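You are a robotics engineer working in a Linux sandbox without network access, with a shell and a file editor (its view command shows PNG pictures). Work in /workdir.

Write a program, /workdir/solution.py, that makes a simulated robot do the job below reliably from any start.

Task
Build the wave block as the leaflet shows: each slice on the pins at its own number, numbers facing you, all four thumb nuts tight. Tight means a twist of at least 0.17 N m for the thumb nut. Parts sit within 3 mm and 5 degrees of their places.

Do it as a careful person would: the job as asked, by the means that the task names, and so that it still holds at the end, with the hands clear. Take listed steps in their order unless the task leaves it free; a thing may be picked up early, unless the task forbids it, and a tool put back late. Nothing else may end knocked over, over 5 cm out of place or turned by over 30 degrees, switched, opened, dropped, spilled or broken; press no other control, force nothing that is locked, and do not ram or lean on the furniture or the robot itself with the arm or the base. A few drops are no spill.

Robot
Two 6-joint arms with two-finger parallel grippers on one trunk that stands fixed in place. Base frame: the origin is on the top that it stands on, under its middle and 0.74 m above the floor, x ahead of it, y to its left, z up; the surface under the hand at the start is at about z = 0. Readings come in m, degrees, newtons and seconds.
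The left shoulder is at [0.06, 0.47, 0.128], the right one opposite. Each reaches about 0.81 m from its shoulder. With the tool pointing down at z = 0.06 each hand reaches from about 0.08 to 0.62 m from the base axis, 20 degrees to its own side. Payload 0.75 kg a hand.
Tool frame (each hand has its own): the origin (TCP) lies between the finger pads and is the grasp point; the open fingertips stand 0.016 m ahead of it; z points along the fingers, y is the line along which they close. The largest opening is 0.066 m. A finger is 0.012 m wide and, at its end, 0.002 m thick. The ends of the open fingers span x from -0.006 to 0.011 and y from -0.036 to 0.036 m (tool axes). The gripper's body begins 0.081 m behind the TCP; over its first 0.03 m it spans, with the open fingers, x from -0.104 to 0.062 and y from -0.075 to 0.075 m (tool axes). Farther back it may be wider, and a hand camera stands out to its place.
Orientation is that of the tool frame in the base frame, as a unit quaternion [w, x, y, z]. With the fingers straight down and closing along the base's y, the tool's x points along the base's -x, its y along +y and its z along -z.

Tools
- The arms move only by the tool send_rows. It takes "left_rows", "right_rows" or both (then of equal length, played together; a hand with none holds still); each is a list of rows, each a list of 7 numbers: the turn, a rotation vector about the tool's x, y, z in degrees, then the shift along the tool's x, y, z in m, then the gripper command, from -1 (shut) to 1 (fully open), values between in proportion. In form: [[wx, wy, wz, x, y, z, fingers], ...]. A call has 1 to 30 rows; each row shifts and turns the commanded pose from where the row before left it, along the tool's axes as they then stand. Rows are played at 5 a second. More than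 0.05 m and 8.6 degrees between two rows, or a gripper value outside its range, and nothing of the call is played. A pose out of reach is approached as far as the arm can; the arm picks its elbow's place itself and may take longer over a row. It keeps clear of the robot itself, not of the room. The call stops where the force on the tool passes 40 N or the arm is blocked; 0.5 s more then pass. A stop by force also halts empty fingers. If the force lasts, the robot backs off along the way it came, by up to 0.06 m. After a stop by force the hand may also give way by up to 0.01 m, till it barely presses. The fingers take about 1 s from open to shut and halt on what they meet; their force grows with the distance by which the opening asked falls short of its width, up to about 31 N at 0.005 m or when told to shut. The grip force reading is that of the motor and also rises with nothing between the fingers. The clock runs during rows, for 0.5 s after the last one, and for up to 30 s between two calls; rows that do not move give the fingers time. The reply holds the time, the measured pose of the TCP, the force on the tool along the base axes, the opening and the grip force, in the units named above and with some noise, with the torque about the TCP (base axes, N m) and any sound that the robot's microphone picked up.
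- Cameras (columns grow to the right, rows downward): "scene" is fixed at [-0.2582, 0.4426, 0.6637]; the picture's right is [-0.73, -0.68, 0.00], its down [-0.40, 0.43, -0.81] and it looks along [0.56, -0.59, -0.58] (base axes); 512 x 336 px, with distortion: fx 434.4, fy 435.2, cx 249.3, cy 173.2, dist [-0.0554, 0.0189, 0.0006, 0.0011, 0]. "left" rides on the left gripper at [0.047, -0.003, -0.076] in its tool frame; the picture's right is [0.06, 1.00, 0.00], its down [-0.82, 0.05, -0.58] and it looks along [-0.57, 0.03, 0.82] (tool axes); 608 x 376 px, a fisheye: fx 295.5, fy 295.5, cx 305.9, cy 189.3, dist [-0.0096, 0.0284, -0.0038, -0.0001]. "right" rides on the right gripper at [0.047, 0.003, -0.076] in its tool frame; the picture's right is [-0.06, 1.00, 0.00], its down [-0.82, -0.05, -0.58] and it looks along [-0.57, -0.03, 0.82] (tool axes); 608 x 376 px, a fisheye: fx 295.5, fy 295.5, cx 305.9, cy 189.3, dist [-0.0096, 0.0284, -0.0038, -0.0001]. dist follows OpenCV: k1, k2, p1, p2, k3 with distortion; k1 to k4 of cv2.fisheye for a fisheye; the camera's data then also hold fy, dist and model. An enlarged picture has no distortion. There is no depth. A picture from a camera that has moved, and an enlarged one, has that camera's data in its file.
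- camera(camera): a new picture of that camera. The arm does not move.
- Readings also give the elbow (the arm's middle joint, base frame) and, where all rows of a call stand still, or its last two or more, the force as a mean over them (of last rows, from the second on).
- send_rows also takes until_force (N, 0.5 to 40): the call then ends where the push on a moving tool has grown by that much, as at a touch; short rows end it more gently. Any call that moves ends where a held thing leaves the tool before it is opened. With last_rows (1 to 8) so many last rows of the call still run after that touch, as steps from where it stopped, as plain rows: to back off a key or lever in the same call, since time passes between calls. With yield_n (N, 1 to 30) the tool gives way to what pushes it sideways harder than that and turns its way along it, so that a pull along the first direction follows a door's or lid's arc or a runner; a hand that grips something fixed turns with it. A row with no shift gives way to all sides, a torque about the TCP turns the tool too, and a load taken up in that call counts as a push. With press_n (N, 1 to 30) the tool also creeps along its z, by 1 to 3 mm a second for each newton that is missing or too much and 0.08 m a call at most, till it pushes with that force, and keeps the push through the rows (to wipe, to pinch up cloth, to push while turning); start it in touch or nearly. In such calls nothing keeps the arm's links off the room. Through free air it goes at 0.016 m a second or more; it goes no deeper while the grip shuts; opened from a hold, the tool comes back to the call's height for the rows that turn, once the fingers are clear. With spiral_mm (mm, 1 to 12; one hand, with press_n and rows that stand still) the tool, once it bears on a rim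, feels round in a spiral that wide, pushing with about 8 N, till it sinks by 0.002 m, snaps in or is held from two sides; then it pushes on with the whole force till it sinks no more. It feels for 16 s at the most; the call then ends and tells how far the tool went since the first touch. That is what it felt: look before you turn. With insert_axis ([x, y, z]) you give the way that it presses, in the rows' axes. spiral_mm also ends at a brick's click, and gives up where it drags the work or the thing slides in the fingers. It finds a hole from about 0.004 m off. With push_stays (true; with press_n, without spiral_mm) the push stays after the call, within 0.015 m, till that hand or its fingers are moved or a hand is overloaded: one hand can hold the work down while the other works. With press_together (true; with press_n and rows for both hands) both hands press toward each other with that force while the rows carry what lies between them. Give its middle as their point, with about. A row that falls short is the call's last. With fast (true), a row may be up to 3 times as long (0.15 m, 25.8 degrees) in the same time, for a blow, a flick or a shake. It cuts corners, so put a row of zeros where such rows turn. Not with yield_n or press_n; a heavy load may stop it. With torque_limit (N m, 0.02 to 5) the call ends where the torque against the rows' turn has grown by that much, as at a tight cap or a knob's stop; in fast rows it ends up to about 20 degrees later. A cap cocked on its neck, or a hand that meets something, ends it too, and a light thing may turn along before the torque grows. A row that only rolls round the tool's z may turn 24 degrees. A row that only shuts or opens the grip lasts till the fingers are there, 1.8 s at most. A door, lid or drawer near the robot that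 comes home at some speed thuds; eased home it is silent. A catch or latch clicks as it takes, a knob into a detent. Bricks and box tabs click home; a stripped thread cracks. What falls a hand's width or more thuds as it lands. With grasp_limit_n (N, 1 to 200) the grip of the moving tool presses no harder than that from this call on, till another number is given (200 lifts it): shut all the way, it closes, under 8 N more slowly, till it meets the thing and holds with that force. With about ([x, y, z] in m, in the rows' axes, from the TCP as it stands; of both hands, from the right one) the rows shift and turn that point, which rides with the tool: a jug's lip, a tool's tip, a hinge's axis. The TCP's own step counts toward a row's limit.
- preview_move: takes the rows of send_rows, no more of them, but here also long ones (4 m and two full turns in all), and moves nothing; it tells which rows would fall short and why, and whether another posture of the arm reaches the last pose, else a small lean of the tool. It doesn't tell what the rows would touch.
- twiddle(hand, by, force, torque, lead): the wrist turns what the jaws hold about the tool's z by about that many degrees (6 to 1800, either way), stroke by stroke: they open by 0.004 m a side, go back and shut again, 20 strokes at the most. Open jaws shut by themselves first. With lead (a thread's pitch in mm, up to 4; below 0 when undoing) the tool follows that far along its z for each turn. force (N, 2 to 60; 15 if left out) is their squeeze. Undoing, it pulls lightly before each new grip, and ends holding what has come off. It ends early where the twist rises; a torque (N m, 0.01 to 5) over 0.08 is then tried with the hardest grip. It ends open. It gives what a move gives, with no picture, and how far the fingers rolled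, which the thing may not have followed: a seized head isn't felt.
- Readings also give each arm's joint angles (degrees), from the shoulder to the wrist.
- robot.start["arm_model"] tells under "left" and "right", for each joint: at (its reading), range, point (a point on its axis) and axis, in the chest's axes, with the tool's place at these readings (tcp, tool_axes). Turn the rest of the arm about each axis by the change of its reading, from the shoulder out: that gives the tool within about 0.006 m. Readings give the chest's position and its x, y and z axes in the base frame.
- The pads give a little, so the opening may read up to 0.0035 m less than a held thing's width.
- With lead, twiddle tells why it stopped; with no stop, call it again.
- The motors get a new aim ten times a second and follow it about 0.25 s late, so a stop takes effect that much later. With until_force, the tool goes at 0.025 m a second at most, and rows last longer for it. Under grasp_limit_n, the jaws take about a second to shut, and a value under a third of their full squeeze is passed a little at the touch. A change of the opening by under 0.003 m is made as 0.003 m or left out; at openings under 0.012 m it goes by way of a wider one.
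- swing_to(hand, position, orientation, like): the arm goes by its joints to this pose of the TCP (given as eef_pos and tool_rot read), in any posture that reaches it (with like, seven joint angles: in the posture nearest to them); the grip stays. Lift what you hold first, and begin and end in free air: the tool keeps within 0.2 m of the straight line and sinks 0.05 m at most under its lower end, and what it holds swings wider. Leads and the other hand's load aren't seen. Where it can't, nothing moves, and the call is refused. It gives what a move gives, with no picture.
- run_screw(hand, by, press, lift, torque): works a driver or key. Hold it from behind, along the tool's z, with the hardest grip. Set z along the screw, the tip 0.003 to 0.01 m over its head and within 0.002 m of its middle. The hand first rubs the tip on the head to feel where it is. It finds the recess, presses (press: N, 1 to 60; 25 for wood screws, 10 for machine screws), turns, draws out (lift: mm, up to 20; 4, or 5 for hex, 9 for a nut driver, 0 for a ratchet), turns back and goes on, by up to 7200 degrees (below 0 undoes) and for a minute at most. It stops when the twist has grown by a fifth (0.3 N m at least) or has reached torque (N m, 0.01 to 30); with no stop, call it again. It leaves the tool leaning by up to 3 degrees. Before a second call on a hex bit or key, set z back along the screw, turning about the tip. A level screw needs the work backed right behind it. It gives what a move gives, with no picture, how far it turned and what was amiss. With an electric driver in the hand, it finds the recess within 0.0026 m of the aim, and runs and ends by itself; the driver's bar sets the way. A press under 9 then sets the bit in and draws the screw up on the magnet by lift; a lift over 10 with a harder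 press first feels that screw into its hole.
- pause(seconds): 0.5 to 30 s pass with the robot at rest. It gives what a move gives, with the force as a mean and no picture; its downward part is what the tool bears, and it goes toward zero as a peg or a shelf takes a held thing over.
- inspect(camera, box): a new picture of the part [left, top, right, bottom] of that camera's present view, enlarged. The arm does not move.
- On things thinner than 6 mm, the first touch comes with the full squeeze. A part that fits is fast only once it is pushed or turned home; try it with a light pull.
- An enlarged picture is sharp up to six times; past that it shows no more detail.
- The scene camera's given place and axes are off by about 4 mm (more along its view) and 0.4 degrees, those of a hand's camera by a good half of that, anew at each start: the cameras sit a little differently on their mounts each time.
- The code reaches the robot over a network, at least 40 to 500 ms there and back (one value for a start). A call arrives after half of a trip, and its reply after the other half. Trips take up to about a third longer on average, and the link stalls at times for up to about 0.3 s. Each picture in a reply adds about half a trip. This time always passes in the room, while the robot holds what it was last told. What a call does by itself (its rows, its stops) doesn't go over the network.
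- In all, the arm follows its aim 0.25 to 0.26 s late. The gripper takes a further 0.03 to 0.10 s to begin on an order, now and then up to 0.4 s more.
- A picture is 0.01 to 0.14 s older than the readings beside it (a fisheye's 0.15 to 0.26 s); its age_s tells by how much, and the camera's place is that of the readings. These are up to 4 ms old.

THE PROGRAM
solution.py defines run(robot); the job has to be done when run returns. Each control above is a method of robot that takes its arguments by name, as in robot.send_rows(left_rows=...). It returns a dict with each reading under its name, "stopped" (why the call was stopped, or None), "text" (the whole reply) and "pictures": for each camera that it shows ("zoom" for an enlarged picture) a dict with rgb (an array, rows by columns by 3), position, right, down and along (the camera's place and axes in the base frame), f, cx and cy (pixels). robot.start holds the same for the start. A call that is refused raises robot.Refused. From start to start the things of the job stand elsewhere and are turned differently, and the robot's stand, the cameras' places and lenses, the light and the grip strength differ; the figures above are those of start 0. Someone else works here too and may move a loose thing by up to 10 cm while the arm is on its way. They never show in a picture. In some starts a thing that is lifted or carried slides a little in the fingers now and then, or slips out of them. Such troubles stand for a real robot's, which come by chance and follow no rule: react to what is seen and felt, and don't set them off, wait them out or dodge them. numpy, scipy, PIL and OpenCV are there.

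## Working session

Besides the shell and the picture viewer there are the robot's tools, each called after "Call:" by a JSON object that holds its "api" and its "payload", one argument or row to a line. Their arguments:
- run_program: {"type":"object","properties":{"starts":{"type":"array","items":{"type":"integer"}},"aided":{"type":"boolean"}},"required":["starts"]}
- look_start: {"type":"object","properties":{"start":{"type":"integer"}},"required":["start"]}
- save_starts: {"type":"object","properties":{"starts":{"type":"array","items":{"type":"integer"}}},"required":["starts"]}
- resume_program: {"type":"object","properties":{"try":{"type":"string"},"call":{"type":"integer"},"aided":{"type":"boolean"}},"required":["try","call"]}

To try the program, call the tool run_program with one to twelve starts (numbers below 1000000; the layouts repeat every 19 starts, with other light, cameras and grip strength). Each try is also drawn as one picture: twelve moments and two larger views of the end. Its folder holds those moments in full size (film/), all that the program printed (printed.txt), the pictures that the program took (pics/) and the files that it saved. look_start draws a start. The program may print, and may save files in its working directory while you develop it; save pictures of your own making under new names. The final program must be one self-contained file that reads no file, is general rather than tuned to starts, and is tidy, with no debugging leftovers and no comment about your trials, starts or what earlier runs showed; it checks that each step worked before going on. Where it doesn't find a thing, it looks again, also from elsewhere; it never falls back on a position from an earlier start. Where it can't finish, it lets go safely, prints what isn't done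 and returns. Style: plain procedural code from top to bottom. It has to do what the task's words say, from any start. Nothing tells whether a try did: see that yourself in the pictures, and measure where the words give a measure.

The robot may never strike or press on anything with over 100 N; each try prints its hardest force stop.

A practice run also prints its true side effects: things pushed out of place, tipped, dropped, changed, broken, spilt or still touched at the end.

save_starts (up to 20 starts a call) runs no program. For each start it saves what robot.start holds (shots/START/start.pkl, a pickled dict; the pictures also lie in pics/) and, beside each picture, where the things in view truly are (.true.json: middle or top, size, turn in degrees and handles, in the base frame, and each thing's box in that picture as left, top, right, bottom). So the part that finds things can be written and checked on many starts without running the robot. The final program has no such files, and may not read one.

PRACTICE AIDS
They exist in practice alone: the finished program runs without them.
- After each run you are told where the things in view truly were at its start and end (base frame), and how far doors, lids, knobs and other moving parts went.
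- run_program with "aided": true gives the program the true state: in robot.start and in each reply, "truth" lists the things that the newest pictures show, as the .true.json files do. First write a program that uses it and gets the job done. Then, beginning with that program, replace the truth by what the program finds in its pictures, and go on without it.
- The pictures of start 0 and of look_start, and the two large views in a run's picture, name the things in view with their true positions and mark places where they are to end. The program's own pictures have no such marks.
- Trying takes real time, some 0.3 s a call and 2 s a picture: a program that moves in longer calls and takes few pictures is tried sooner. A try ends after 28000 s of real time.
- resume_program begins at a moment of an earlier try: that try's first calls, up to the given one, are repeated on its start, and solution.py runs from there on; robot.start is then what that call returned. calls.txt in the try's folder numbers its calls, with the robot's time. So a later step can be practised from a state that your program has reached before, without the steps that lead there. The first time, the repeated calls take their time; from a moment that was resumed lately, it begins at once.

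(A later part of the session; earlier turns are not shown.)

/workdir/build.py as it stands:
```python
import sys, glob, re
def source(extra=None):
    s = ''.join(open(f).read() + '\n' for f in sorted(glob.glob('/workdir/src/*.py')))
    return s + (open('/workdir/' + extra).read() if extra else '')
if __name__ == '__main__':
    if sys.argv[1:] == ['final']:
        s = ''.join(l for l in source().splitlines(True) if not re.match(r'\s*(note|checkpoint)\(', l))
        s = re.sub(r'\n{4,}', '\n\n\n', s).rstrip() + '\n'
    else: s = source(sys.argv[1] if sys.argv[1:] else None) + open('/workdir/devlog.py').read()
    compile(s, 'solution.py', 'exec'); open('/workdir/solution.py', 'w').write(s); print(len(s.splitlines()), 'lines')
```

```bash
cd /workdir; head -24 runs/031_start197/notes.txt | cut -c1-200; grep -n "FAILED\|LOST\|lay down\|stopped: .*left the\|put " runs/031_start197/notes.txt | cut -c1-200; echo; head -40 runs/032_start199/notes.txt | cut -c1-170
```

```text
[0] FAILED a bar [(0.0, [0.326, -0.023, 0.136]), (0.0137, [0.337, -0.326, 0.135])]
[0] checkpoint failed
[3] lay down [-1.97  1.67  5.71  9.76 13.8  17.84 20.  ]
[5]   hold [ 0.2   0.6  -0.51 -3.05 -0.08  0.01] 0.81 118 [0 0 7]
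[7] put a bar [ 0.44 -0.1  -1.34] [ 1.4 -0.4  3.5]
[9] plan a bar [ 0.36 -0.17] cost 10.39 table [ 0.16 -0.02] [('right', -12, 0, 14)]
[12]   refit a bar [-1.02 -1.05 -0.61] -0.04 0.90 93 95
[12]   refit a bar [-1.01 -1.77 -0.29] 0.03 0.88 66 66
[13]    settle 0 [ 0.87 -0.07  0.62] 0.23
[15]   refit a bar [ 0.01  1.75 -0.64] 0.03 0.93 67 66
[15]    settle 0 [ 0.15 -0.06  4.33] 0.24
[16]    settle 1 [-0.36  0.1   0.55] 0.24
[17] gripped a bar right 13.30 14.00 [-0.04 -0.66 -0.76  0.19 -0.06 -0.07]
[19]   hold [ 0.1   3.19 -0.51  0.26  0.   -0.14] 0.94 63 [0 0 0]
[21] put a bar [0.04 2.69 1.73] [0.4 0.  9.9]
[22] plan a bar [ 0.16 -0.02] cost 5.09 seat [ 0.24 -0.19] [('left', 0, 0, 14), ('right', 0, 0, 14)]
[25]   refit a bar [ 1.04 -6.39 -0.47] 0.15 0.87 120 126
[27]   refit a bar [ 0.1   2.87 -0.04] -0.16 0.86 127 128
[28]    settle 0 [0.98 0.98 2.16] 0.39
[29]    settle 1 [-0.35  0.58  0.76] 0.23
[31]   refit a bar [ 0.06 -0.75 -0.2 ] -0.00 0.89 80 81
[32]    settle 0 [-1.03  0.6   0.19] 0.25
[34]   refit a bar [-0.42  0.13  0.37] -0.00 0.92 82 84
[34]    settle 0 [-0.66  2.29  2.19] [0.17 2.28 3.02] 0.18
1:[0] FAILED a bar [(0.0, [0.326, -0.023, 0.136]), (0.0137, [0.337, -0.326, 0.135])]
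3:[3] lay down [-1.97  1.67  5.71  9.76 13.8  17.84 20.  ]
5:[7] put a bar [ 0.44 -0.1  -1.34] [ 1.4 -0.4  3.5]
15:[21] put a bar [0.04 2.69 1.73] [0.4 0.  9.9]
28:[37] stopped: stopped in row 5 (left hand): the held thing left the tool; the commanded pose is now the measured one
29:[37] FAILED a bar [(0.0, [0.165, 0.112, 0.089]), (0.0137, [0.166, -0.184, 0.086])]
31:[40] lay down [20. 20. 20. 20. 20.]
33:[44] put a bar [-0.65  0.59  1.04] [-0.5 -0.4 14.3]
169:[182] put a nut [-0.48  1.15  2.45] [1.4 6.1 7.4]

[0] FAILED a nut [(0.0, [0.184, 0.01, 0.071])]
[0] checkpoint failed
[2] LOST 0
[12]   again a nut 0.79 3 [-0.07  1.67 -1.43]
[12] search_again [0.18 0.01] False 4 [('a nut', 3, [0.144, 0.025], 0.77)]
[12] checkpoint again
[12] missing {'nut': 0} [[ 0.25  0.37]
 [ 0.25  0.44]
 [ 0.62  0.45]
 [ 0.67  0.42]
 [ 0.67 -0.58]]
[13] plan a nut [0.14 0.03] cost 1.25 tip [ 0.12 -0.02] [('right', 12, 0, 24)]
[15]   refit a nut [-0.14  0.46  0.51] 0.02 0.80 85 85
[15]   refit a nut [0.   1.27 0.52] -0.02 0.56 93 92
[16]    settle 0 [-3.87  0.59  0.45] 0.45
[17]    settle 1 [-0.91 -0.75 -1.35] 0.42
[19]   refit a nut [0.31 0.01 1.04] -0.22 0.50 93 93
[19]    settle 0 [0.2  0.12 2.25] 1.82
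[20]    settle 1 [-0.69 -0.24  0.59] 0.18
[21] gripped a nut right 21.40 24.00 [-0.78 -0.76  0.43 -0.12 -0.    0.14]
[23]   hold [-0.71  0.12 -0.51  0.13  5.43  0.01] 0.83 62 [0 0 0]
[25] put a nut [-0.17  0.68  0.59] [ 0.5 -0.3  5.6]
[26] plan a nut [ 0.12 -0.02] cost 6.08 table [ 0.14 -0.02] [('right', 25, 0, 24)]
[28]   refit a nut [0.25 1.98 0.62] -0.02 0.82 73 74
[29]    settle 0 [-0.83  1.59  0.55] 0.31
[31]   refit a nut [-0.15  0.25  0.31] 0.01 0.87 65 65
[31]    settle 0 [0.16 0.29 2.85] 0.23
[32]    settle 1 [-0.14 -0.7  -0.6 ] 0.38
[33] gripped a nut right 21.40 24.00 [ 0.03 -0.17 -1.73 -0.01 -0.29  0.08]
[35]   hold [-0.36 -0.51  0.26 -0.19  0.55 -0.  ] 0.87 47 [0 0 0]
[37] put a nut [-0.2  -0.23  0.46] [2.3 3.3 8.6]
[38] plan a nut [ 0.14 -0.02] cost 0.52 seat [0.25 0.01] [('left', 0, 0, 24)]
[41]   refit a nut [ 0.2  -2.69  0.71] -0.28 0.70 79 79
[42]    settle 0 [-2.76 -0.45  4.85] 0.47
[43]    settle 1 [-2.74 -0.74  3.05] 0.51
[44]    settle 2 [-1.37 -0.15 -0.16] 0.08
[46]   refit a nut [ 0.04 -0.22  0.92] -0.37 0.63 79 79
[46]    settle 0 [-1.01  0.21  3.24] 0.35
[47]    settle 1 [-0.19 -0.92 -0.62] 0.19
[48] gripped a nut left 21.40 24.00 [ 0.95  0.78 -0.52  0.01 -0.09  0.17]
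```

View /workdir/runs/031_start197/film.png

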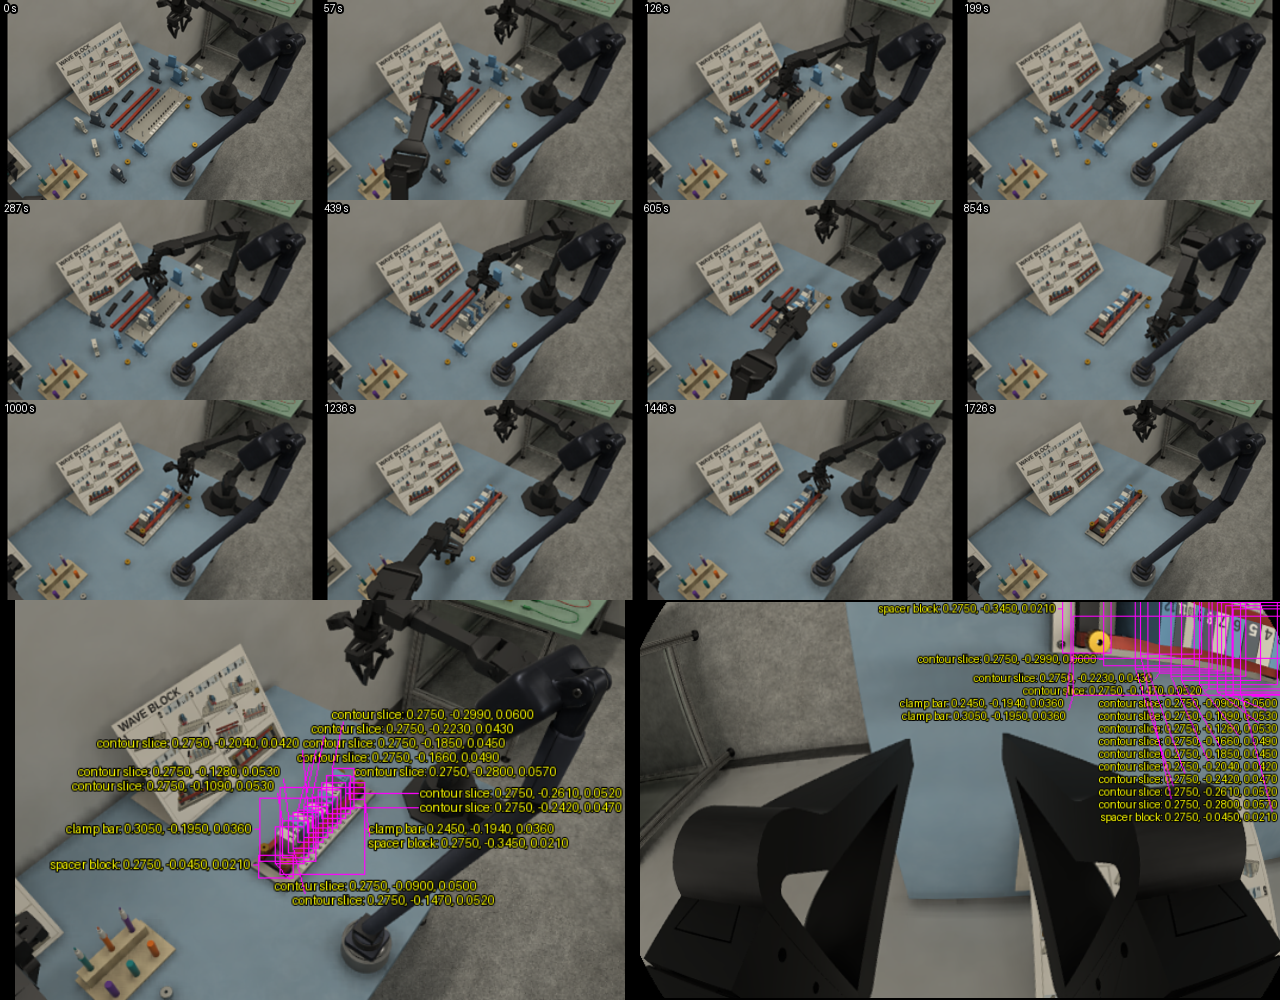

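```bash
cd /workdir && rm -rf src_old8 && cp -r src src_old8 && python3 build.py
```

```text
2578 lines
```

Call:
{"api": "run_program", "payload": {
  "starts": [206,207,208,209,210,211,212,213,214,215,216,217]
}}

```text
start 206: the program ran to its end; ended at 1628 s after 944 calls; force stops 0; side effects: none; picture: runs/033_start206/film.png
truly, at the start (base frame, m): contour slice middle [0.31, -0.461, 0.036], turned -93.0 degrees; contour slice middle [0.224, 0.204, 0.039], turned -85.0 degrees; contour slice middle [0.42, -0.472, 0.039], turned -96.0 degrees; contour slice middle [0.433, 0.154, 0.038], turned -97.0 degrees; contour slice middle [0.403, -0.364, 0.035], turned -93.0 degrees; contour slice middle [0.313, 0.104, 0.031], turned -120.0 degrees; contour slice middle [0.553, 0.21, 0.028], turned 161.0 degrees; contour slice middle [0.514, -0.383, 0.029], turned -153.0 degrees; contour slice middle [0.332, 0.176, 0.033], turned -108.0 degrees; contour slice middle [0.304, -0.515, 0.038], turned -96.0 degrees; contour slice middle [0.437, 0.074, 0.043], turned -90.0 degrees; contour slice middle [0.28, -0.379, 0.046], turned -91.0 degrees; spacer block middle [0.472, -0.08, 0.008], turned -176.0 degrees; clamp bar middle [0.348, -0.173, 0.008], turned -95.0 degrees; spacer block middle [0.473, -0.259, 0.008], turned 19.0 degrees; clamp bar middle [0.414, -0.157, 0.008], turned -87.0 degrees
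truly, at the end (base frame, m): contour slice middle [0.275, -0.04, 0.05], turned -90.0 degrees; contour slice middle [0.275, -0.059, 0.053], turned -90.0 degrees; contour slice middle [0.275, -0.078, 0.053], turned -90.0 degrees; contour slice middle [0.275, -0.097, 0.052], turned -90.0 degrees; contour slice middle [0.275, -0.116, 0.049], turned -90.0 degrees; contour slice middle [0.275, -0.135, 0.045], turned -90.0 degrees; contour slice middle [0.275, -0.154, 0.042], turned -90.0 degrees; contour slice middle [0.275, -0.173, 0.043], turned -90.0 degrees; contour slice middle [0.275, -0.192, 0.047], turned -90.0 degrees; contour slice middle [0.275, -0.211, 0.052], turned -90.0 degrees; contour slice middle [0.275, -0.23, 0.057], turned -90.0 degrees; contour slice middle [0.275, -0.25, 0.06], turned -90.0 degrees; spacer block middle [0.275, 0.005, 0.021], turned 91.0 degrees; clamp bar middle [0.244, -0.145, 0.036], turned -90.0 degrees; spacer block middle [0.276, -0.294, 0.021], turned -90.0 degrees; clamp bar middle [0.306, -0.144, 0.036], turned -90.0 degrees
The wave block is built and its four nuts are tight.
calls 944 real 1420 cpu 75

start 207: the program ran to its end; ended at 967 s after 279 calls; force stops 0; side effects: none; picture: runs/033_start207/film.png
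truly, at the start (base frame, m): contour slice middle [0.325, -0.448, 0.036], turned -100.0 degrees; contour slice middle [0.339, 0.2, 0.039], turned -78.0 degrees; contour slice middle [0.44, -0.385, 0.039], turned -89.0 degrees; contour slice middle [0.471, 0.123, 0.038], turned -81.0 degrees; contour slice middle [0.462, -0.348, 0.035], turned -93.0 degrees; contour slice middle [0.3, 0.065, 0.031], turned 114.0 degrees; contour slice middle [0.547, 0.228, 0.028], turned 132.0 degrees; contour slice middle [0.459, -0.468, 0.029], turned -87.0 degrees; contour slice middle [0.346, 0.127, 0.033], turned -104.0 degrees; contour slice middle [0.355, -0.516, 0.038], turned -80.0 degrees; contour slice middle [0.422, 0.065, 0.043], turned -107.0 degrees; contour slice middle [0.303, -0.38, 0.046], turned -105.0 degrees; spacer block middle [0.475, -0.055, 0.008], turned 22.0 degrees; clamp bar middle [0.359, -0.182, 0.008], turned -93.0 degrees; spacer block middle [0.491, -0.26, 0.008], turned 10.0 degrees; clamp bar middle [0.42, -0.148, 0.008], turned -92.0 degrees
truly, at the end (base frame, m): contour slice middle [0.275, -0.04, 0.05], turned -90.0 degrees; contour slice middle [0.275, -0.059, 0.053], turned -90.0 degrees; contour slice middle [0.44, -0.385, 0.039], turned -89.0 degrees; contour slice middle [0.471, 0.123, 0.038], turned -81.0 degrees; contour slice middle [0.462, -0.348, 0.035], turned -93.0 degrees; contour slice middle [0.3, 0.065, 0.031], turned 114.0 degrees; contour slice middle [0.547, 0.228, 0.028], turned 132.0 degrees; contour slice middle [0.459, -0.468, 0.029], turned -87.0 degrees; contour slice middle [0.346, 0.127, 0.033], turned -104.0 degrees; contour slice middle [0.355, -0.516, 0.038], turned -80.0 degrees; contour slice middle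 [0.422, 0.065, 0.043], turned -107.0 degrees; contour slice middle [0.303, -0.38, 0.046], turned -105.0 degrees; spacer block middle [0.475, -0.055, 0.008], turned 22.0 degrees; clamp bar middle [0.359, -0.182, 0.008], turned -93.0 degrees; spacer block middle [0.491, -0.26, 0.008], turned 10.0 degrees; clamp bar middle [0.42, -0.148, 0.008], turned -92.0 degrees
Not done: 11 of the slices not in place; 2 of the spacers not in place; 2 of the bars not in place; 4 of the nuts not in place.
calls 279 real 1303 cpu 649

start 208: the program ran to its end; ended at 1639 s after 1011 calls; force stops 0; side effects: none; picture: runs/033_start208/film.png
truly, at the start (base frame, m): contour slice middle [0.292, -0.428, 0.036], turned -83.0 degrees; contour slice middle [0.31, 0.234, 0.039], turned -94.0 degrees; contour slice middle [0.479, -0.509, 0.039], turned -107.0 degrees; contour slice middle [0.504, 0.133, 0.038], turned -114.0 degrees; contour slice middle [0.456, -0.362, 0.035], turned 107.0 degrees; contour slice middle [0.35, 0.126, 0.031], turned -75.0 degrees; contour slice middle [0.367, 0.181, 0.028], turned -77.0 degrees; contour slice middle [0.362, -0.477, 0.029], turned -91.0 degrees; contour slice middle [0.191, 0.156, 0.033], turned -90.0 degrees; contour slice middle [0.267, -0.505, 0.038], turned -109.0 degrees; contour slice middle [0.441, 0.078, 0.043], turned -95.0 degrees; contour slice middle [0.349, -0.372, 0.046], turned -92.0 degrees; spacer block middle [0.471, -0.025, 0.008], turned 142.0 degrees; clamp bar middle [0.338, -0.108, 0.008], turned -88.0 degrees; spacer block middle [0.46, -0.251, 0.008], turned 153.0 degrees; clamp bar middle [0.395, -0.153, 0.008], turned -86.0 degrees
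truly, at the end (base frame, m): contour slice middle [0.275, -0.04, 0.05], turned -90.0 degrees; contour slice middle [0.275, -0.059, 0.053], turned -90.0 degrees; contour slice middle [0.275, -0.078, 0.053], turned -90.0 degrees; contour slice middle [0.275, -0.098, 0.052], turned -90.0 degrees; contour slice middle [0.275, -0.116, 0.049], turned -90.0 degrees; contour slice middle [0.275, -0.135, 0.045], turned -90.0 degrees; contour slice middle [0.275, -0.154, 0.042], turned -90.0 degrees; contour slice middle [0.275, -0.173, 0.043], turned -90.0 degrees; contour slice middle [0.275, -0.192, 0.047], turned -90.0 degrees; contour slice middle [0.275, -0.211, 0.052], turned -90.0 degrees; contour slice middle [0.275, -0.23, 0.057], turned -90.0 degrees; contour slice middle [0.275, -0.249, 0.06], turned -90.0 degrees; spacer block middle [0.275, 0.006, 0.021], turned 90.0 degrees; clamp bar middle [0.306, -0.145, 0.036], turned -90.0 degrees; spacer block middle [0.275, -0.296, 0.021], turned -90.0 degrees; clamp bar middle [0.245, -0.146, 0.036], turned -90.0 degrees
The wave block is built and its four nuts are tight.
calls 1011 real 1373 cpu 54

start 209: the program ran to its end; ended at 1666 s after 1006 calls; force stops 0; side effects: none; picture: runs/033_start209/film.png
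truly, at the start (base frame, m): contour slice middle [0.249, -0.432, 0.036], turned -83.0 degrees; contour slice middle [0.174, 0.072, 0.039], turned -68.0 degrees; contour slice middle [0.448, -0.496, 0.039], turned -101.0 degrees; contour slice middle [0.372, 0.139, 0.038], turned -89.0 degrees; contour slice middle [0.355, -0.42, 0.035], turned -177.0 degrees; contour slice middle [0.287, 0.071, 0.031], turned 53.0 degrees; contour slice middle [0.451, 0.197, 0.028], turned 111.0 degrees; contour slice middle [0.477, -0.426, 0.029], turned -53.0 degrees; contour slice middle [0.277, 0.174, 0.033], turned -96.0 degrees; contour slice middle [0.275, -0.478, 0.038], turned -93.0 degrees; contour slice middle [0.417, 0.104, 0.043], turned -89.0 degrees; contour slice middle [0.272, -0.385, 0.046], turned -93.0 degrees; spacer block middle [0.403, -0.056, 0.008], turned -176.0 degrees; clamp bar middle [0.315, -0.178, 0.008], turned -84.0 degrees; spacer block middle [0.409, -0.319, 0.008], turned -6.0 degrees; clamp bar middle [0.366, -0.149, 0.008], turned -89.0 degrees
truly, at the end (base frame, m): contour slice middle [0.225, -0.04, 0.05], turned -90.0 degrees; contour slice middle [0.225, -0.059, 0.053], turned -90.0 degrees; contour slice middle [0.225, -0.078, 0.053], turned -90.0 degrees; contour slice middle [0.225, -0.097, 0.052], turned -90.0 degrees; contour slice middle [0.225, -0.116, 0.049], turned -90.0 degrees; contour slice middle [0.225, -0.135, 0.045], turned -90.0 degrees; contour slice middle [0.225, -0.154, 0.042], turned -90.0 degrees; contour slice middle [0.225, -0.173, 0.043], turned -90.0 degrees; contour slice middle [0.225, -0.193, 0.047], turned -90.0 degrees; contour slice middle [0.225, -0.211, 0.052], turned -90.0 degrees; contour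 slice middle [0.225, -0.23, 0.057], turned -90.0 degrees; contour slice middle [0.225, -0.249, 0.06], turned -90.0 degrees; spacer block middle [0.224, 0.006, 0.021], turned -90.0 degrees; clamp bar middle [0.195, -0.144, 0.036], turned -90.0 degrees; spacer block middle [0.226, -0.295, 0.021], turned 90.0 degrees; clamp bar middle [0.256, -0.145, 0.036], turned -90.0 degrees
The wave block is built and its four nuts are tight.
calls 1006 real 1436 cpu 51

start 210: the program ran to its end; ended at 1606 s after 956 calls; force stops 0; side effects: none; picture: runs/033_start210/film.png
truly, at the start (base frame, m): contour slice middle [0.441, -0.373, 0.036], turned -99.0 degrees; contour slice middle [0.291, 0.213, 0.039], turned -116.0 degrees; contour slice middle [0.56, -0.417, 0.039], turned -89.0 degrees; contour slice middle [0.444, 0.19, 0.038], turned -91.0 degrees; contour slice middle [0.341, -0.34, 0.035], turned 96.0 degrees; contour slice middle [0.3, 0.113, 0.031], turned -83.0 degrees; contour slice middle [0.622, 0.116, 0.028], turned 30.0 degrees; contour slice middle [0.304, -0.436, 0.029], turned -97.0 degrees; contour slice middle [0.413, 0.15, 0.033], turned -90.0 degrees; contour slice middle [0.258, -0.512, 0.038], turned -95.0 degrees; contour slice middle [0.44, 0.094, 0.043], turned -90.0 degrees; contour slice middle [0.227, -0.371, 0.046], turned -97.0 degrees; spacer block middle [0.47, 0.019, 0.008], turned -28.0 degrees; clamp bar middle [0.399, -0.136, 0.008], turned -90.0 degrees; spacer block middle [0.475, -0.217, 0.008], turned 8.0 degrees; clamp bar middle [0.347, -0.102, 0.008], turned -87.0 degrees
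truly, at the end (base frame, m): contour slice middle [0.275, -0.04, 0.05], turned -90.0 degrees; contour slice middle [0.275, -0.059, 0.053], turned -90.0 degrees; contour slice middle [0.275, -0.078, 0.053], turned -90.0 degrees; contour slice middle [0.275, -0.097, 0.052], turned -90.0 degrees; contour slice middle [0.275, -0.116, 0.049], turned -90.0 degrees; contour slice middle [0.275, -0.135, 0.045], turned -90.0 degrees; contour slice middle [0.275, -0.154, 0.042], turned -90.0 degrees; contour slice middle [0.275, -0.173, 0.043], turned -90.0 degrees; contour slice middle [0.275, -0.192, 0.047], turned -90.0 degrees; contour slice middle [0.275, -0.211, 0.052], turned -90.0 degrees; contour slice middle [0.275, -0.23, 0.057], turned -90.0 degrees; contour slice middle [0.275, -0.249, 0.06], turned -90.0 degrees; spacer block middle [0.276, 0.005, 0.021], turned -90.0 degrees; clamp bar middle [0.305, -0.144, 0.036], turned -90.0 degrees; spacer block middle [0.276, -0.295, 0.021], turned -90.0 degrees; clamp bar middle [0.245, -0.144, 0.036], turned -90.0 degrees
The wave block is built and its four nuts are tight.
calls 956 real 1355 cpu 49

start 211: the program ran to its end; ended at 1689 s after 1008 calls; force stops 0; side effects: none; picture: runs/033_start211/film.png
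truly, at the start (base frame, m): contour slice middle [0.327, -0.443, 0.036], turned -124.0 degrees; contour slice middle [0.262, 0.236, 0.039], turned -89.0 degrees; contour slice middle [0.466, -0.471, 0.039], turned -95.0 degrees; contour slice middle [0.507, 0.151, 0.038], turned -104.0 degrees; contour slice middle [0.446, -0.35, 0.035], turned -87.0 degrees; contour slice middle [0.227, 0.096, 0.031], turned -108.0 degrees; contour slice middle [0.381, 0.259, 0.028], turned -88.0 degrees; contour slice middle [0.429, -0.428, 0.029], turned -99.0 degrees; contour slice middle [0.254, 0.165, 0.033], turned -120.0 degrees; contour slice middle [0.25, -0.368, 0.038], turned -85.0 degrees; contour slice middle [0.464, 0.104, 0.043], turned -84.0 degrees; contour slice middle [0.35, -0.348, 0.046], turned -104.0 degrees; spacer block middle [0.471, 0.001, 0.008], turned 3.0 degrees; clamp bar middle [0.368, -0.129, 0.008], turned -89.0 degrees; spacer block middle [0.474, -0.258, 0.008], turned 0.0 degrees; clamp bar middle [0.415, -0.133, 0.008], turned -85.0 degrees
truly, at the end (base frame, m): contour slice middle [0.275, -0.04, 0.05], turned -90.0 degrees; contour slice middle [0.275, -0.059, 0.053], turned -90.0 degrees; contour slice middle [0.275, -0.078, 0.053], turned -90.0 degrees; contour slice middle [0.275, -0.097, 0.052], turned -90.0 degrees; contour slice middle [0.275, -0.116, 0.049], turned -90.0 degrees; contour slice middle [0.275, -0.135, 0.045], turned -90.0 degrees; contour slice middle [0.275, -0.154, 0.042], turned -90.0 degrees; contour slice middle [0.275, -0.173, 0.043], turned -90.0 degrees; contour slice middle [0.275, -0.192, 0.047], turned -90.0 degrees; contour slice middle [0.275, -0.211, 0.052], turned -90.0 degrees; contour slice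 middle [0.275, -0.23, 0.057], turned -90.0 degrees; contour slice middle [0.275, -0.249, 0.06], turned -90.0 degrees; spacer block middle [0.274, 0.004, 0.021], turned 90.0 degrees; clamp bar middle [0.245, -0.145, 0.036], turned -90.0 degrees; spacer block middle [0.276, -0.294, 0.021], turned 90.0 degrees; clamp bar middle [0.306, -0.145, 0.036], turned -90.0 degrees
The wave block is built and its four nuts are tight.
calls 1008 real 1447 cpu 50

start 212: the program ran to its end; ended at 1750 s after 1103 calls; force stops 0; side effects: none; picture: runs/033_start212/film.png
truly, at the start (base frame, m): contour slice middle [0.234, -0.349, 0.036], turned -108.0 degrees; contour slice middle [0.26, 0.197, 0.039], turned -100.0 degrees; contour slice middle [0.43, -0.48, 0.039], turned -110.0 degrees; contour slice middle [0.42, 0.153, 0.038], turned -93.0 degrees; contour slice middle [0.333, -0.448, 0.035], turned -77.0 degrees; contour slice middle [0.334, 0.061, 0.031], turned -84.0 degrees; contour slice middle [0.538, 0.162, 0.028], turned -121.0 degrees; contour slice middle [0.427, -0.409, 0.029], turned -119.0 degrees; contour slice middle [0.214, 0.092, 0.033], turned -69.0 degrees; contour slice middle [0.234, -0.512, 0.038], turned -87.0 degrees; contour slice middle [0.466, 0.082, 0.043], turned -54.0 degrees; contour slice middle [0.226, -0.424, 0.046], turned -116.0 degrees; spacer block middle [0.473, -0.061, 0.008], turned -14.0 degrees; clamp bar middle [0.353, -0.132, 0.008], turned -93.0 degrees; spacer block middle [0.466, -0.211, 0.008], turned 164.0 degrees; clamp bar middle [0.407, -0.134, 0.008], turned -86.0 degrees
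truly, at the end (base frame, m): contour slice middle [0.275, -0.04, 0.05], turned -90.0 degrees; contour slice middle [0.275, -0.059, 0.053], turned -90.0 degrees; contour slice middle [0.275, -0.078, 0.053], turned -90.0 degrees; contour slice middle [0.275, -0.097, 0.052], turned -90.0 degrees; contour slice middle [0.275, -0.116, 0.049], turned -90.0 degrees; contour slice middle [0.275, -0.135, 0.045], turned -90.0 degrees; contour slice middle [0.275, -0.154, 0.042], turned -90.0 degrees; contour slice middle [0.275, -0.173, 0.043], turned -90.0 degrees; contour slice middle [0.275, -0.192, 0.047], turned -90.0 degrees; contour slice middle [0.275, -0.211, 0.052], turned -90.0 degrees; contour slice middle [0.275, -0.23, 0.057], turned -90.0 degrees; contour slice middle [0.275, -0.249, 0.06], turned -90.0 degrees; spacer block middle [0.275, 0.005, 0.021], turned -90.0 degrees; clamp bar middle [0.244, -0.145, 0.036], turned -90.0 degrees; spacer block middle [0.274, -0.296, 0.021], turned -90.0 degrees; clamp bar middle [0.306, -0.145, 0.036], turned -90.0 degrees
The wave block is built and its four nuts are tight.
calls 1103 real 1484 cpu 60

start 213: the program ran to its end; ended at 1565 s after 939 calls; force stops 0; side effects: none; picture: runs/033_start213/film.png
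truly, at the start (base frame, m): contour slice middle [0.293, -0.4, 0.036], turned -74.0 degrees; contour slice middle [0.349, 0.225, 0.039], turned -106.0 degrees; contour slice middle [0.507, -0.481, 0.039], turned -96.0 degrees; contour slice middle [0.445, 0.139, 0.038], turned -109.0 degrees; contour slice middle [0.49, -0.362, 0.035], turned -2.0 degrees; contour slice middle [0.323, 0.135, 0.031], turned -67.0 degrees; contour slice middle [0.54, 0.177, 0.028], turned -154.0 degrees; contour slice middle [0.382, -0.495, 0.029], turned -98.0 degrees; contour slice middle [0.22, 0.066, 0.033], turned -59.0 degrees; contour slice middle [0.248, -0.506, 0.038], turned -75.0 degrees; contour slice middle [0.448, 0.047, 0.043], turned -87.0 degrees; contour slice middle [0.4, -0.378, 0.046], turned -114.0 degrees; spacer block middle [0.472, -0.137, 0.008], turned -10.0 degrees; clamp bar middle [0.374, -0.169, 0.008], turned -87.0 degrees; spacer block middle [0.477, -0.253, 0.008], turned 0.0 degrees; clamp bar middle [0.427, -0.156, 0.008], turned -91.0 degrees
truly, at the end (base frame, m): contour slice middle [0.275, -0.04, 0.05], turned -90.0 degrees; contour slice middle [0.275, -0.059, 0.053], turned -90.0 degrees; contour slice middle [0.275, -0.078, 0.053], turned -90.0 degrees; contour slice middle [0.275, -0.097, 0.052], turned -90.0 degrees; contour slice middle [0.275, -0.116, 0.049], turned -90.0 degrees; contour slice middle [0.275, -0.135, 0.045], turned -90.0 degrees; contour slice middle [0.275, -0.154, 0.042], turned -90.0 degrees; contour slice middle [0.275, -0.173, 0.043], turned -90.0 degrees; contour slice middle [0.275, -0.192, 0.047], turned -90.0 degrees; contour slice middle [0.275, -0.211, 0.052], turned -90.0 degrees; contour slice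 middle [0.275, -0.23, 0.057], turned -90.0 degrees; contour slice middle [0.275, -0.249, 0.06], turned -90.0 degrees; spacer block middle [0.276, 0.005, 0.021], turned -90.0 degrees; clamp bar middle [0.244, -0.145, 0.036], turned -90.0 degrees; spacer block middle [0.274, -0.295, 0.021], turned 90.0 degrees; clamp bar middle [0.306, -0.145, 0.036], turned -90.0 degrees
The wave block is built and its four nuts are tight.
calls 939 real 1364 cpu 50

start 214: the program ran to its end; ended at 1726 s after 1092 calls; force stops 0; side effects: none; picture: runs/033_start214/film.png
truly, at the start (base frame, m): contour slice middle [0.328, -0.398, 0.036], turned -80.0 degrees; contour slice middle [0.3, 0.232, 0.039], turned -82.0 degrees; contour slice middle [0.438, -0.506, 0.039], turned -67.0 degrees; contour slice middle [0.433, 0.119, 0.038], turned -98.0 degrees; contour slice middle [0.483, -0.353, 0.035], turned -167.0 degrees; contour slice middle [0.33, 0.071, 0.031], turned 121.0 degrees; contour slice middle [0.405, 0.226, 0.028], turned -153.0 degrees; contour slice middle [0.43, -0.435, 0.029], turned -96.0 degrees; contour slice middle [0.214, 0.1, 0.033], turned -95.0 degrees; contour slice middle [0.307, -0.497, 0.038], turned -79.0 degrees; contour slice middle [0.431, 0.066, 0.043], turned -85.0 degrees; contour slice middle [0.338, -0.348, 0.046], turned -101.0 degrees; spacer block middle [0.352, -0.056, 0.008], turned -172.0 degrees; clamp bar middle [0.177, -0.26, 0.008], turned -87.0 degrees; spacer block middle [0.472, -0.143, 0.008], turned -169.0 degrees; clamp bar middle [0.418, -0.145, 0.008], turned -88.0 degrees
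truly, at the end (base frame, m): contour slice middle [0.275, -0.041, 0.05], turned -90.0 degrees; contour slice middle [0.275, -0.06, 0.053], turned -90.0 degrees; contour slice middle [0.275, -0.078, 0.053], turned -90.0 degrees; contour slice middle [0.275, -0.097, 0.052], turned -90.0 degrees; contour slice middle [0.275, -0.116, 0.049], turned -90.0 degrees; contour slice middle [0.275, -0.135, 0.045], turned -90.0 degrees; contour slice middle [0.275, -0.154, 0.042], turned -90.0 degrees; contour slice middle [0.275, -0.173, 0.043], turned -90.0 degrees; contour slice middle [0.275, -0.192, 0.047], turned -90.0 degrees; contour slice middle [0.275, -0.211, 0.052], turned -90.0 degrees; contour slice middle [0.275, -0.23, 0.057], turned -90.0 degrees; contour slice middle [0.275, -0.249, 0.06], turned -90.0 degrees; spacer block middle [0.275, 0.006, 0.021], turned 90.0 degrees; clamp bar middle [0.244, -0.144, 0.036], turned -90.0 degrees; spacer block middle [0.276, -0.294, 0.021], turned 90.0 degrees; clamp bar middle [0.306, -0.145, 0.036], turned -90.0 degrees
The wave block is built and its four nuts are tight.
calls 1092 real 1511 cpu 56

start 215: the program ran to its end; ended at 1522 s after 891 calls; force stops 0; side effects: none; picture: runs/033_start215/film.png
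truly, at the start (base frame, m): contour slice middle [0.284, -0.419, 0.036], turned -56.0 degrees; contour slice middle [0.383, 0.23, 0.039], turned -60.0 degrees; contour slice middle [0.437, -0.506, 0.039], turned -78.0 degrees; contour slice middle [0.436, 0.162, 0.038], turned -115.0 degrees; contour slice middle [0.443, -0.341, 0.035], turned -75.0 degrees; contour slice middle [0.253, 0.062, 0.031], turned 111.0 degrees; contour slice middle [0.488, 0.288, 0.028], turned 136.0 degrees; contour slice middle [0.428, -0.42, 0.029], turned -104.0 degrees; contour slice middle [0.252, 0.124, 0.033], turned -107.0 degrees; contour slice middle [0.333, -0.473, 0.038], turned -92.0 degrees; contour slice middle [0.504, 0.097, 0.043], turned -84.0 degrees; contour slice middle [0.297, -0.352, 0.046], turned -79.0 degrees; spacer block middle [0.459, -0.076, 0.008], turned -26.0 degrees; clamp bar middle [0.359, -0.153, 0.008], turned -89.0 degrees; spacer block middle [0.472, -0.195, 0.008], turned 10.0 degrees; clamp bar middle [0.403, -0.108, 0.008], turned -89.0 degrees
truly, at the end (base frame, m): contour slice middle [0.275, -0.04, 0.05], turned -90.0 degrees; contour slice middle [0.275, -0.059, 0.053], turned -90.0 degrees; contour slice middle [0.275, -0.078, 0.053], turned -90.0 degrees; contour slice middle [0.275, -0.097, 0.052], turned -90.0 degrees; contour slice middle [0.275, -0.116, 0.049], turned -90.0 degrees; contour slice middle [0.275, -0.135, 0.045], turned -90.0 degrees; contour slice middle [0.275, -0.154, 0.042], turned -90.0 degrees; contour slice middle [0.275, -0.173, 0.043], turned -90.0 degrees; contour slice middle [0.275, -0.192, 0.047], turned -90.0 degrees; contour slice middle [0.275, -0.211, 0.052], turned -90.0 degrees; contour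 slice middle [0.275, -0.23, 0.057], turned -90.0 degrees; contour slice middle [0.275, -0.249, 0.06], turned -90.0 degrees; spacer block middle [0.276, 0.006, 0.021], turned -90.0 degrees; clamp bar middle [0.245, -0.144, 0.036], turned -90.0 degrees; spacer block middle [0.274, -0.295, 0.021], turned -90.0 degrees; clamp bar middle [0.305, -0.144, 0.036], turned -90.0 degrees
The wave block is built and its four nuts are tight.
calls 891 real 1278 cpu 50

start 216: the program ran to its end; ended at 1648 s after 933 calls; force stops 0; side effects: none; picture: runs/033_start216/film.png
truly, at the start (base frame, m): contour slice middle [0.318, -0.493, 0.036], turned -102.0 degrees; contour slice middle [0.206, 0.164, 0.039], turned -91.0 degrees; contour slice middle [0.423, -0.536, 0.039], turned -76.0 degrees; contour slice middle [0.505, 0.093, 0.038], turned -92.0 degrees; contour slice middle [0.428, -0.379, 0.035], turned 95.0 degrees; contour slice middle [0.319, 0.04, 0.031], turned -120.0 degrees; contour slice middle [0.369, 0.129, 0.028], turned -123.0 degrees; contour slice middle [0.503, -0.474, 0.029], turned 82.0 degrees; contour slice middle [0.212, 0.019, 0.033], turned -93.0 degrees; contour slice middle [0.258, -0.552, 0.038], turned -98.0 degrees; contour slice middle [0.466, 0.027, 0.043], turned -76.0 degrees; contour slice middle [0.324, -0.44, 0.046], turned -97.0 degrees; spacer block middle [0.471, -0.078, 0.008], turned 12.0 degrees; clamp bar middle [0.358, -0.167, 0.008], turned -87.0 degrees; spacer block middle [0.467, -0.194, 0.008], turned 8.0 degrees; clamp bar middle [0.4, -0.159, 0.008], turned -89.0 degrees
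truly, at the end (base frame, m): contour slice middle [0.275, -0.09, 0.05], turned -90.0 degrees; contour slice middle [0.275, -0.109, 0.053], turned -90.0 degrees; contour slice middle [0.275, -0.128, 0.053], turned -90.0 degrees; contour slice middle [0.275, -0.147, 0.052], turned -90.0 degrees; contour slice middle [0.275, -0.166, 0.049], turned -90.0 degrees; contour slice middle [0.275, -0.185, 0.045], turned -90.0 degrees; contour slice middle [0.275, -0.204, 0.042], turned -90.0 degrees; contour slice middle [0.275, -0.223, 0.043], turned -90.0 degrees; contour slice middle [0.275, -0.242, 0.047], turned -90.0 degrees; contour slice middle [0.275, -0.261, 0.052], turned -90.0 degrees; contour slice middle [0.275, -0.28, 0.057], turned -90.0 degrees; contour slice middle [0.275, -0.299, 0.06], turned -90.0 degrees; spacer block middle [0.275, -0.045, 0.021], turned 90.0 degrees; clamp bar middle [0.245, -0.195, 0.036], turned -90.0 degrees; spacer block middle [0.276, -0.345, 0.021], turned 90.0 degrees; clamp bar middle [0.306, -0.194, 0.036], turned -90.0 degrees
The wave block is built and its four nuts are tight.
calls 933 real 1369 cpu 52

start 217: the program ran to its end; ended at 2112 s after 1057 calls; force stops 0; side effects: none; picture: runs/033_start217/film.png
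truly, at the start (base frame, m): contour slice middle [0.259, -0.437, 0.036], turned -115.0 degrees; contour slice middle [0.275, 0.193, 0.039], turned -68.0 degrees; contour slice middle [0.538, -0.463, 0.039], turned -116.0 degrees; contour slice middle [0.449, 0.128, 0.038], turned -73.0 degrees; contour slice middle [0.48, -0.392, 0.035], turned -90.0 degrees; contour slice middle [0.311, 0.078, 0.031], turned -73.0 degrees; contour slice middle [0.473, 0.213, 0.028], turned 16.0 degrees; contour slice middle [0.408, -0.434, 0.029], turned -92.0 degrees; contour slice middle [0.256, 0.133, 0.033], turned -90.0 degrees; contour slice middle [0.357, -0.48, 0.038], turned -73.0 degrees; contour slice middle [0.459, 0.017, 0.043], turned -67.0 degrees; contour slice middle [0.276, -0.375, 0.046], turned -89.0 degrees; spacer block middle [0.427, -0.108, 0.008], turned -8.0 degrees; clamp bar middle [0.382, -0.121, 0.008], turned -89.0 degrees; spacer block middle [0.382, -0.338, 0.008], turned 120.0 degrees; clamp bar middle [0.143, -0.153, 0.008], turned -74.0 degrees
truly, at the end (base frame, m): contour slice middle [0.275, -0.04, 0.05], turned -90.0 degrees; contour slice middle [0.275, -0.059, 0.053], turned -90.0 degrees; contour slice middle [0.275, -0.078, 0.053], turned -90.0 degrees; contour slice middle [0.275, -0.097, 0.052], turned -90.0 degrees; contour slice middle [0.275, -0.116, 0.049], turned -90.0 degrees; contour slice middle [0.275, -0.135, 0.045], turned -90.0 degrees; contour slice middle [0.275, -0.154, 0.042], turned -90.0 degrees; contour slice middle [0.275, -0.173, 0.043], turned -90.0 degrees; contour slice middle [0.275, -0.192, 0.047], turned -90.0 degrees; contour slice middle [0.275, -0.211, 0.052], turned -90.0 degrees; contour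 slice middle [0.275, -0.23, 0.057], turned -90.0 degrees; contour slice middle [0.275, -0.249, 0.06], turned -90.0 degrees; spacer block middle [0.276, 0.006, 0.021], turned -90.0 degrees; clamp bar middle [0.306, -0.145, 0.036], turned -90.0 degrees; spacer block middle [0.275, -0.296, 0.021], turned -90.0 degrees; clamp bar middle [0.245, -0.146, 0.036], turned -90.0 degrees
The wave block is built and its four nuts are tight.
calls 1057 real 1750 cpu 71
```

```bash
cd /workdir; grep -v "settle" runs/033_start207/notes.txt | cut -c1-190 | head -90
```

```text
[0] mount left 0.98 [ 3.39  1.08  2.53 -0.21  0.19 -0.12]
[0] mount right 0.93 [ 0.79 -1.62  0.53  0.23  0.19 -0.09]
[56]   leaflet [ 0.53 -0.09] [ 0.53 -0.09] -89.90 0.60
[56] found {'slice': 12, 'spacer': 2, 'bar': 2, 'nut': 4} [9, 9]
[56] checkpoint survey
[56] missing {'slice': 0, 'spacer': 0, 'bar': 0, 'nut': 0} [[ 0.25  0.36]
 [ 0.25  0.43]
 [ 0.67 -0.58]
 [ 0.67  0.43]]
[56] plan slice 1 [ 0.32 -0.45] cost 0.68 seat [ 0.27 -0.04] [('right', -12, 0, 44)]
[59]   refit slice 12 [-0.33  1.27 -0.19] 0.51 0.64 169 230
[59]   refit slice 10 [-1.48  1.47 -0.03] -0.49 0.99 17 30
[59]   refit slice 1 [ 0.    1.59 -0.91] -0.24 0.69 178 178
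[59]   number 1 0.73 best 1 0 [0.3  0.73]
[62]   refit slice 1 [-0.39 -0.45 -0.42] 0.09 0.68 152 177
[64] gripped slice 1 right 42.80 44.00 [-0.21 -0.05 -0.36  0.16 -0.08  0.01]
[67]   hold [ 0.18 -0.04  0.52  0.25  0.43 -0.11] 0.76 112 [0 0 0]
[67]   plate [-0.23 -1.78 -0.03  0.07  0.06  0.02] 0.83 92
[68]   off [ -4.55   0.07 -18.51  -0.13  -0.19  -0.13]
[69]   off [ -2.74  -0.39 -14.7    0.12  -0.09  -0.08]
[70]   enter [-5.22  1.1   1.1   3.1 ]
[71]   down [ 0.2  0.6 -0.2 12.8]
[72]   hold [-0.21  0.24 -0.03  0.13  0.02 -0.16] 0.67 111 [0 0 0]
[75]   plate [-0.29 -1.37  0.39  0.2   0.12 -0.01] 0.69 235
[75]   seated slice 1 [-0.65  0.05 -0.78  0.2   0.13 -0.08] 0.72 161
[75] checkpoint slice0
[75] plan slice 2 [0.34 0.2 ] cost 7.13 seat [ 0.27 -0.06] [('left', 0, 0, 44)]
[78]   refit slice 9 [-1.27 -0.82  0.01] 0.31 0.67 16 20
[78]   refit slice 2 [-1.52  0.56  0.7 ] -0.35 0.69 174 174
[78]   number 2 0.90 best 2 0 [0.41 0.9 ]
[81]   refit slice 2 [0.03 0.23 0.61] -0.24 0.67 134 174
[84] gripped slice 2 left 42.80 44.00 [-0.52  0.62 -0.37 -0.25 -0.08  0.16]
[87]   hold [ 0.03  0.08 -0.12 -0.2  -0.22 -0.01] 0.70 99 [0 0 0]
[87]   plate [-6.48 -3.57 -6.21 -0.02 -0.12 -0.06] 0.72 126
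[88]   off [  2.42  -0.25 -21.06   0.22   0.82   0.3 ]
[89]   off [  2.41  -0.66 -19.78   0.3    0.74   0.14]
[90]   enter [ -1.47   5.   -13.4    6.7 ]
[91]   spiral 152.50 tool went since the first touch: [0.0, -0.0028, -0.0026] chest position: [-
[92]   down [ 4.32  8.4  -6.6  26.1 ]
[93]   hold [-0.35 -0.34  0.56 -0.5   0.85 -0.8 ] 0.56 64 [0.01 0.01 7.  ]
[94]   eased [7.3 0.2 9. ]
[97]   plate [-1.96 -2.21 -0.57 -0.16  0.06 -0.12] 0.51 289
[97]   seated slice 2 [ 0.07 -1.8   0.26 -1.61  1.36 -2.88] 0.29 141
[106]   below slice 2 0.80 [-84.43  -0.21  22.4    8.21  -3.15  -2.54]
[106] plan slice 2 [ 0.27 -0.06] cost 6.86 seat [ 0.27 -0.06] [('right', -25, 0, 44)]
[108]   refit slice 2 [-0.94  1.49 -1.89] 0.09 0.78 181 181
[108]   number 2 0.59 best 2 0 [0.14 0.59]
[112]   refit slice 2 [-3.34 -5.78  0.76] -3.01 0.23 166 181
[112] NOT PICKED slice 2 True
[120]   again a nut 0.81 3 [ 0.14 -0.8   1.46]
[120]   again a bar 0.93 4 [-0.57 -0.81  1.46]
[120]   again slice 2 0.45 4 [ 1.59 -1.34 -0.09]
[120]   again slice 6 0.83 4 [-0.05 -0.47 -0.89]
[120] search_again [ 0.27 -0.06] False 4 []
[120] search_again [ 0.27 -0.06] True 4 []
[120] checkpoint again
[120] missing {'slice': 1} [[ 0.26  0.37]
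 [ 0.25  0.43]
 [ 0.67 -0.58]
 [ 0.67  0.43]]
[129] search_again [0.26 0.37] False 4 []
[129] search_again [0.26 0.37] True 4 []
[129] checkpoint again
[137] search_again [0.25 0.43] False 4 []
[137] search_again [0.25 0.43] True 4 []
[137] checkpoint again
[147] search_again [ 0.67 -0.58] False 4 []
[147] search_again [ 0.67 -0.58] True 4 []
[147] checkpoint again
[157] search_again [0.67 0.43] False 4 []
[157] search_again [0.67 0.43] True 4 []
[157] checkpoint again
[166]   again a bar 0.93 4 [ 0.32 -0.05 -0.06]
[166]   again a bar 0.95 4 [-0.12 -0.44 -0.04]
[166] search_again [ 0.28 -0.1 ] False 4 []
[166] search_again [ 0.28 -0.1 ] True 4 []
[166] checkpoint again
[174]   again a bar 0.94 4 [0.03 0.55 0.63]
[174]   again a nut 0.79 2 [ 0.62 -0.07  0.97]
[174]   again slice 12 0.82 4 [-0.01 -1.49  1.42]
[174] search_again [ 0.28 -0.28] False 4 []
[174] search_again [ 0.28 -0.28] True 4 []
[174] checkpoint again
[182] search_again [ 0.1 -0.1] False 4 []
[182] search_again [ 0.1 -0.1] True 4 []
[182] checkpoint again
[190]   again a spacer 0.92 4 [ 0.03 -0.11  0.36]
[190]   again a bar 0.94 4 [-0.14  0.78  0.21]
[190]   again a bar 0.94 4 [ 0.01 -0.22  1.45]
[190] search_again [ 0.46 -0.1 ] False 4 []
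```

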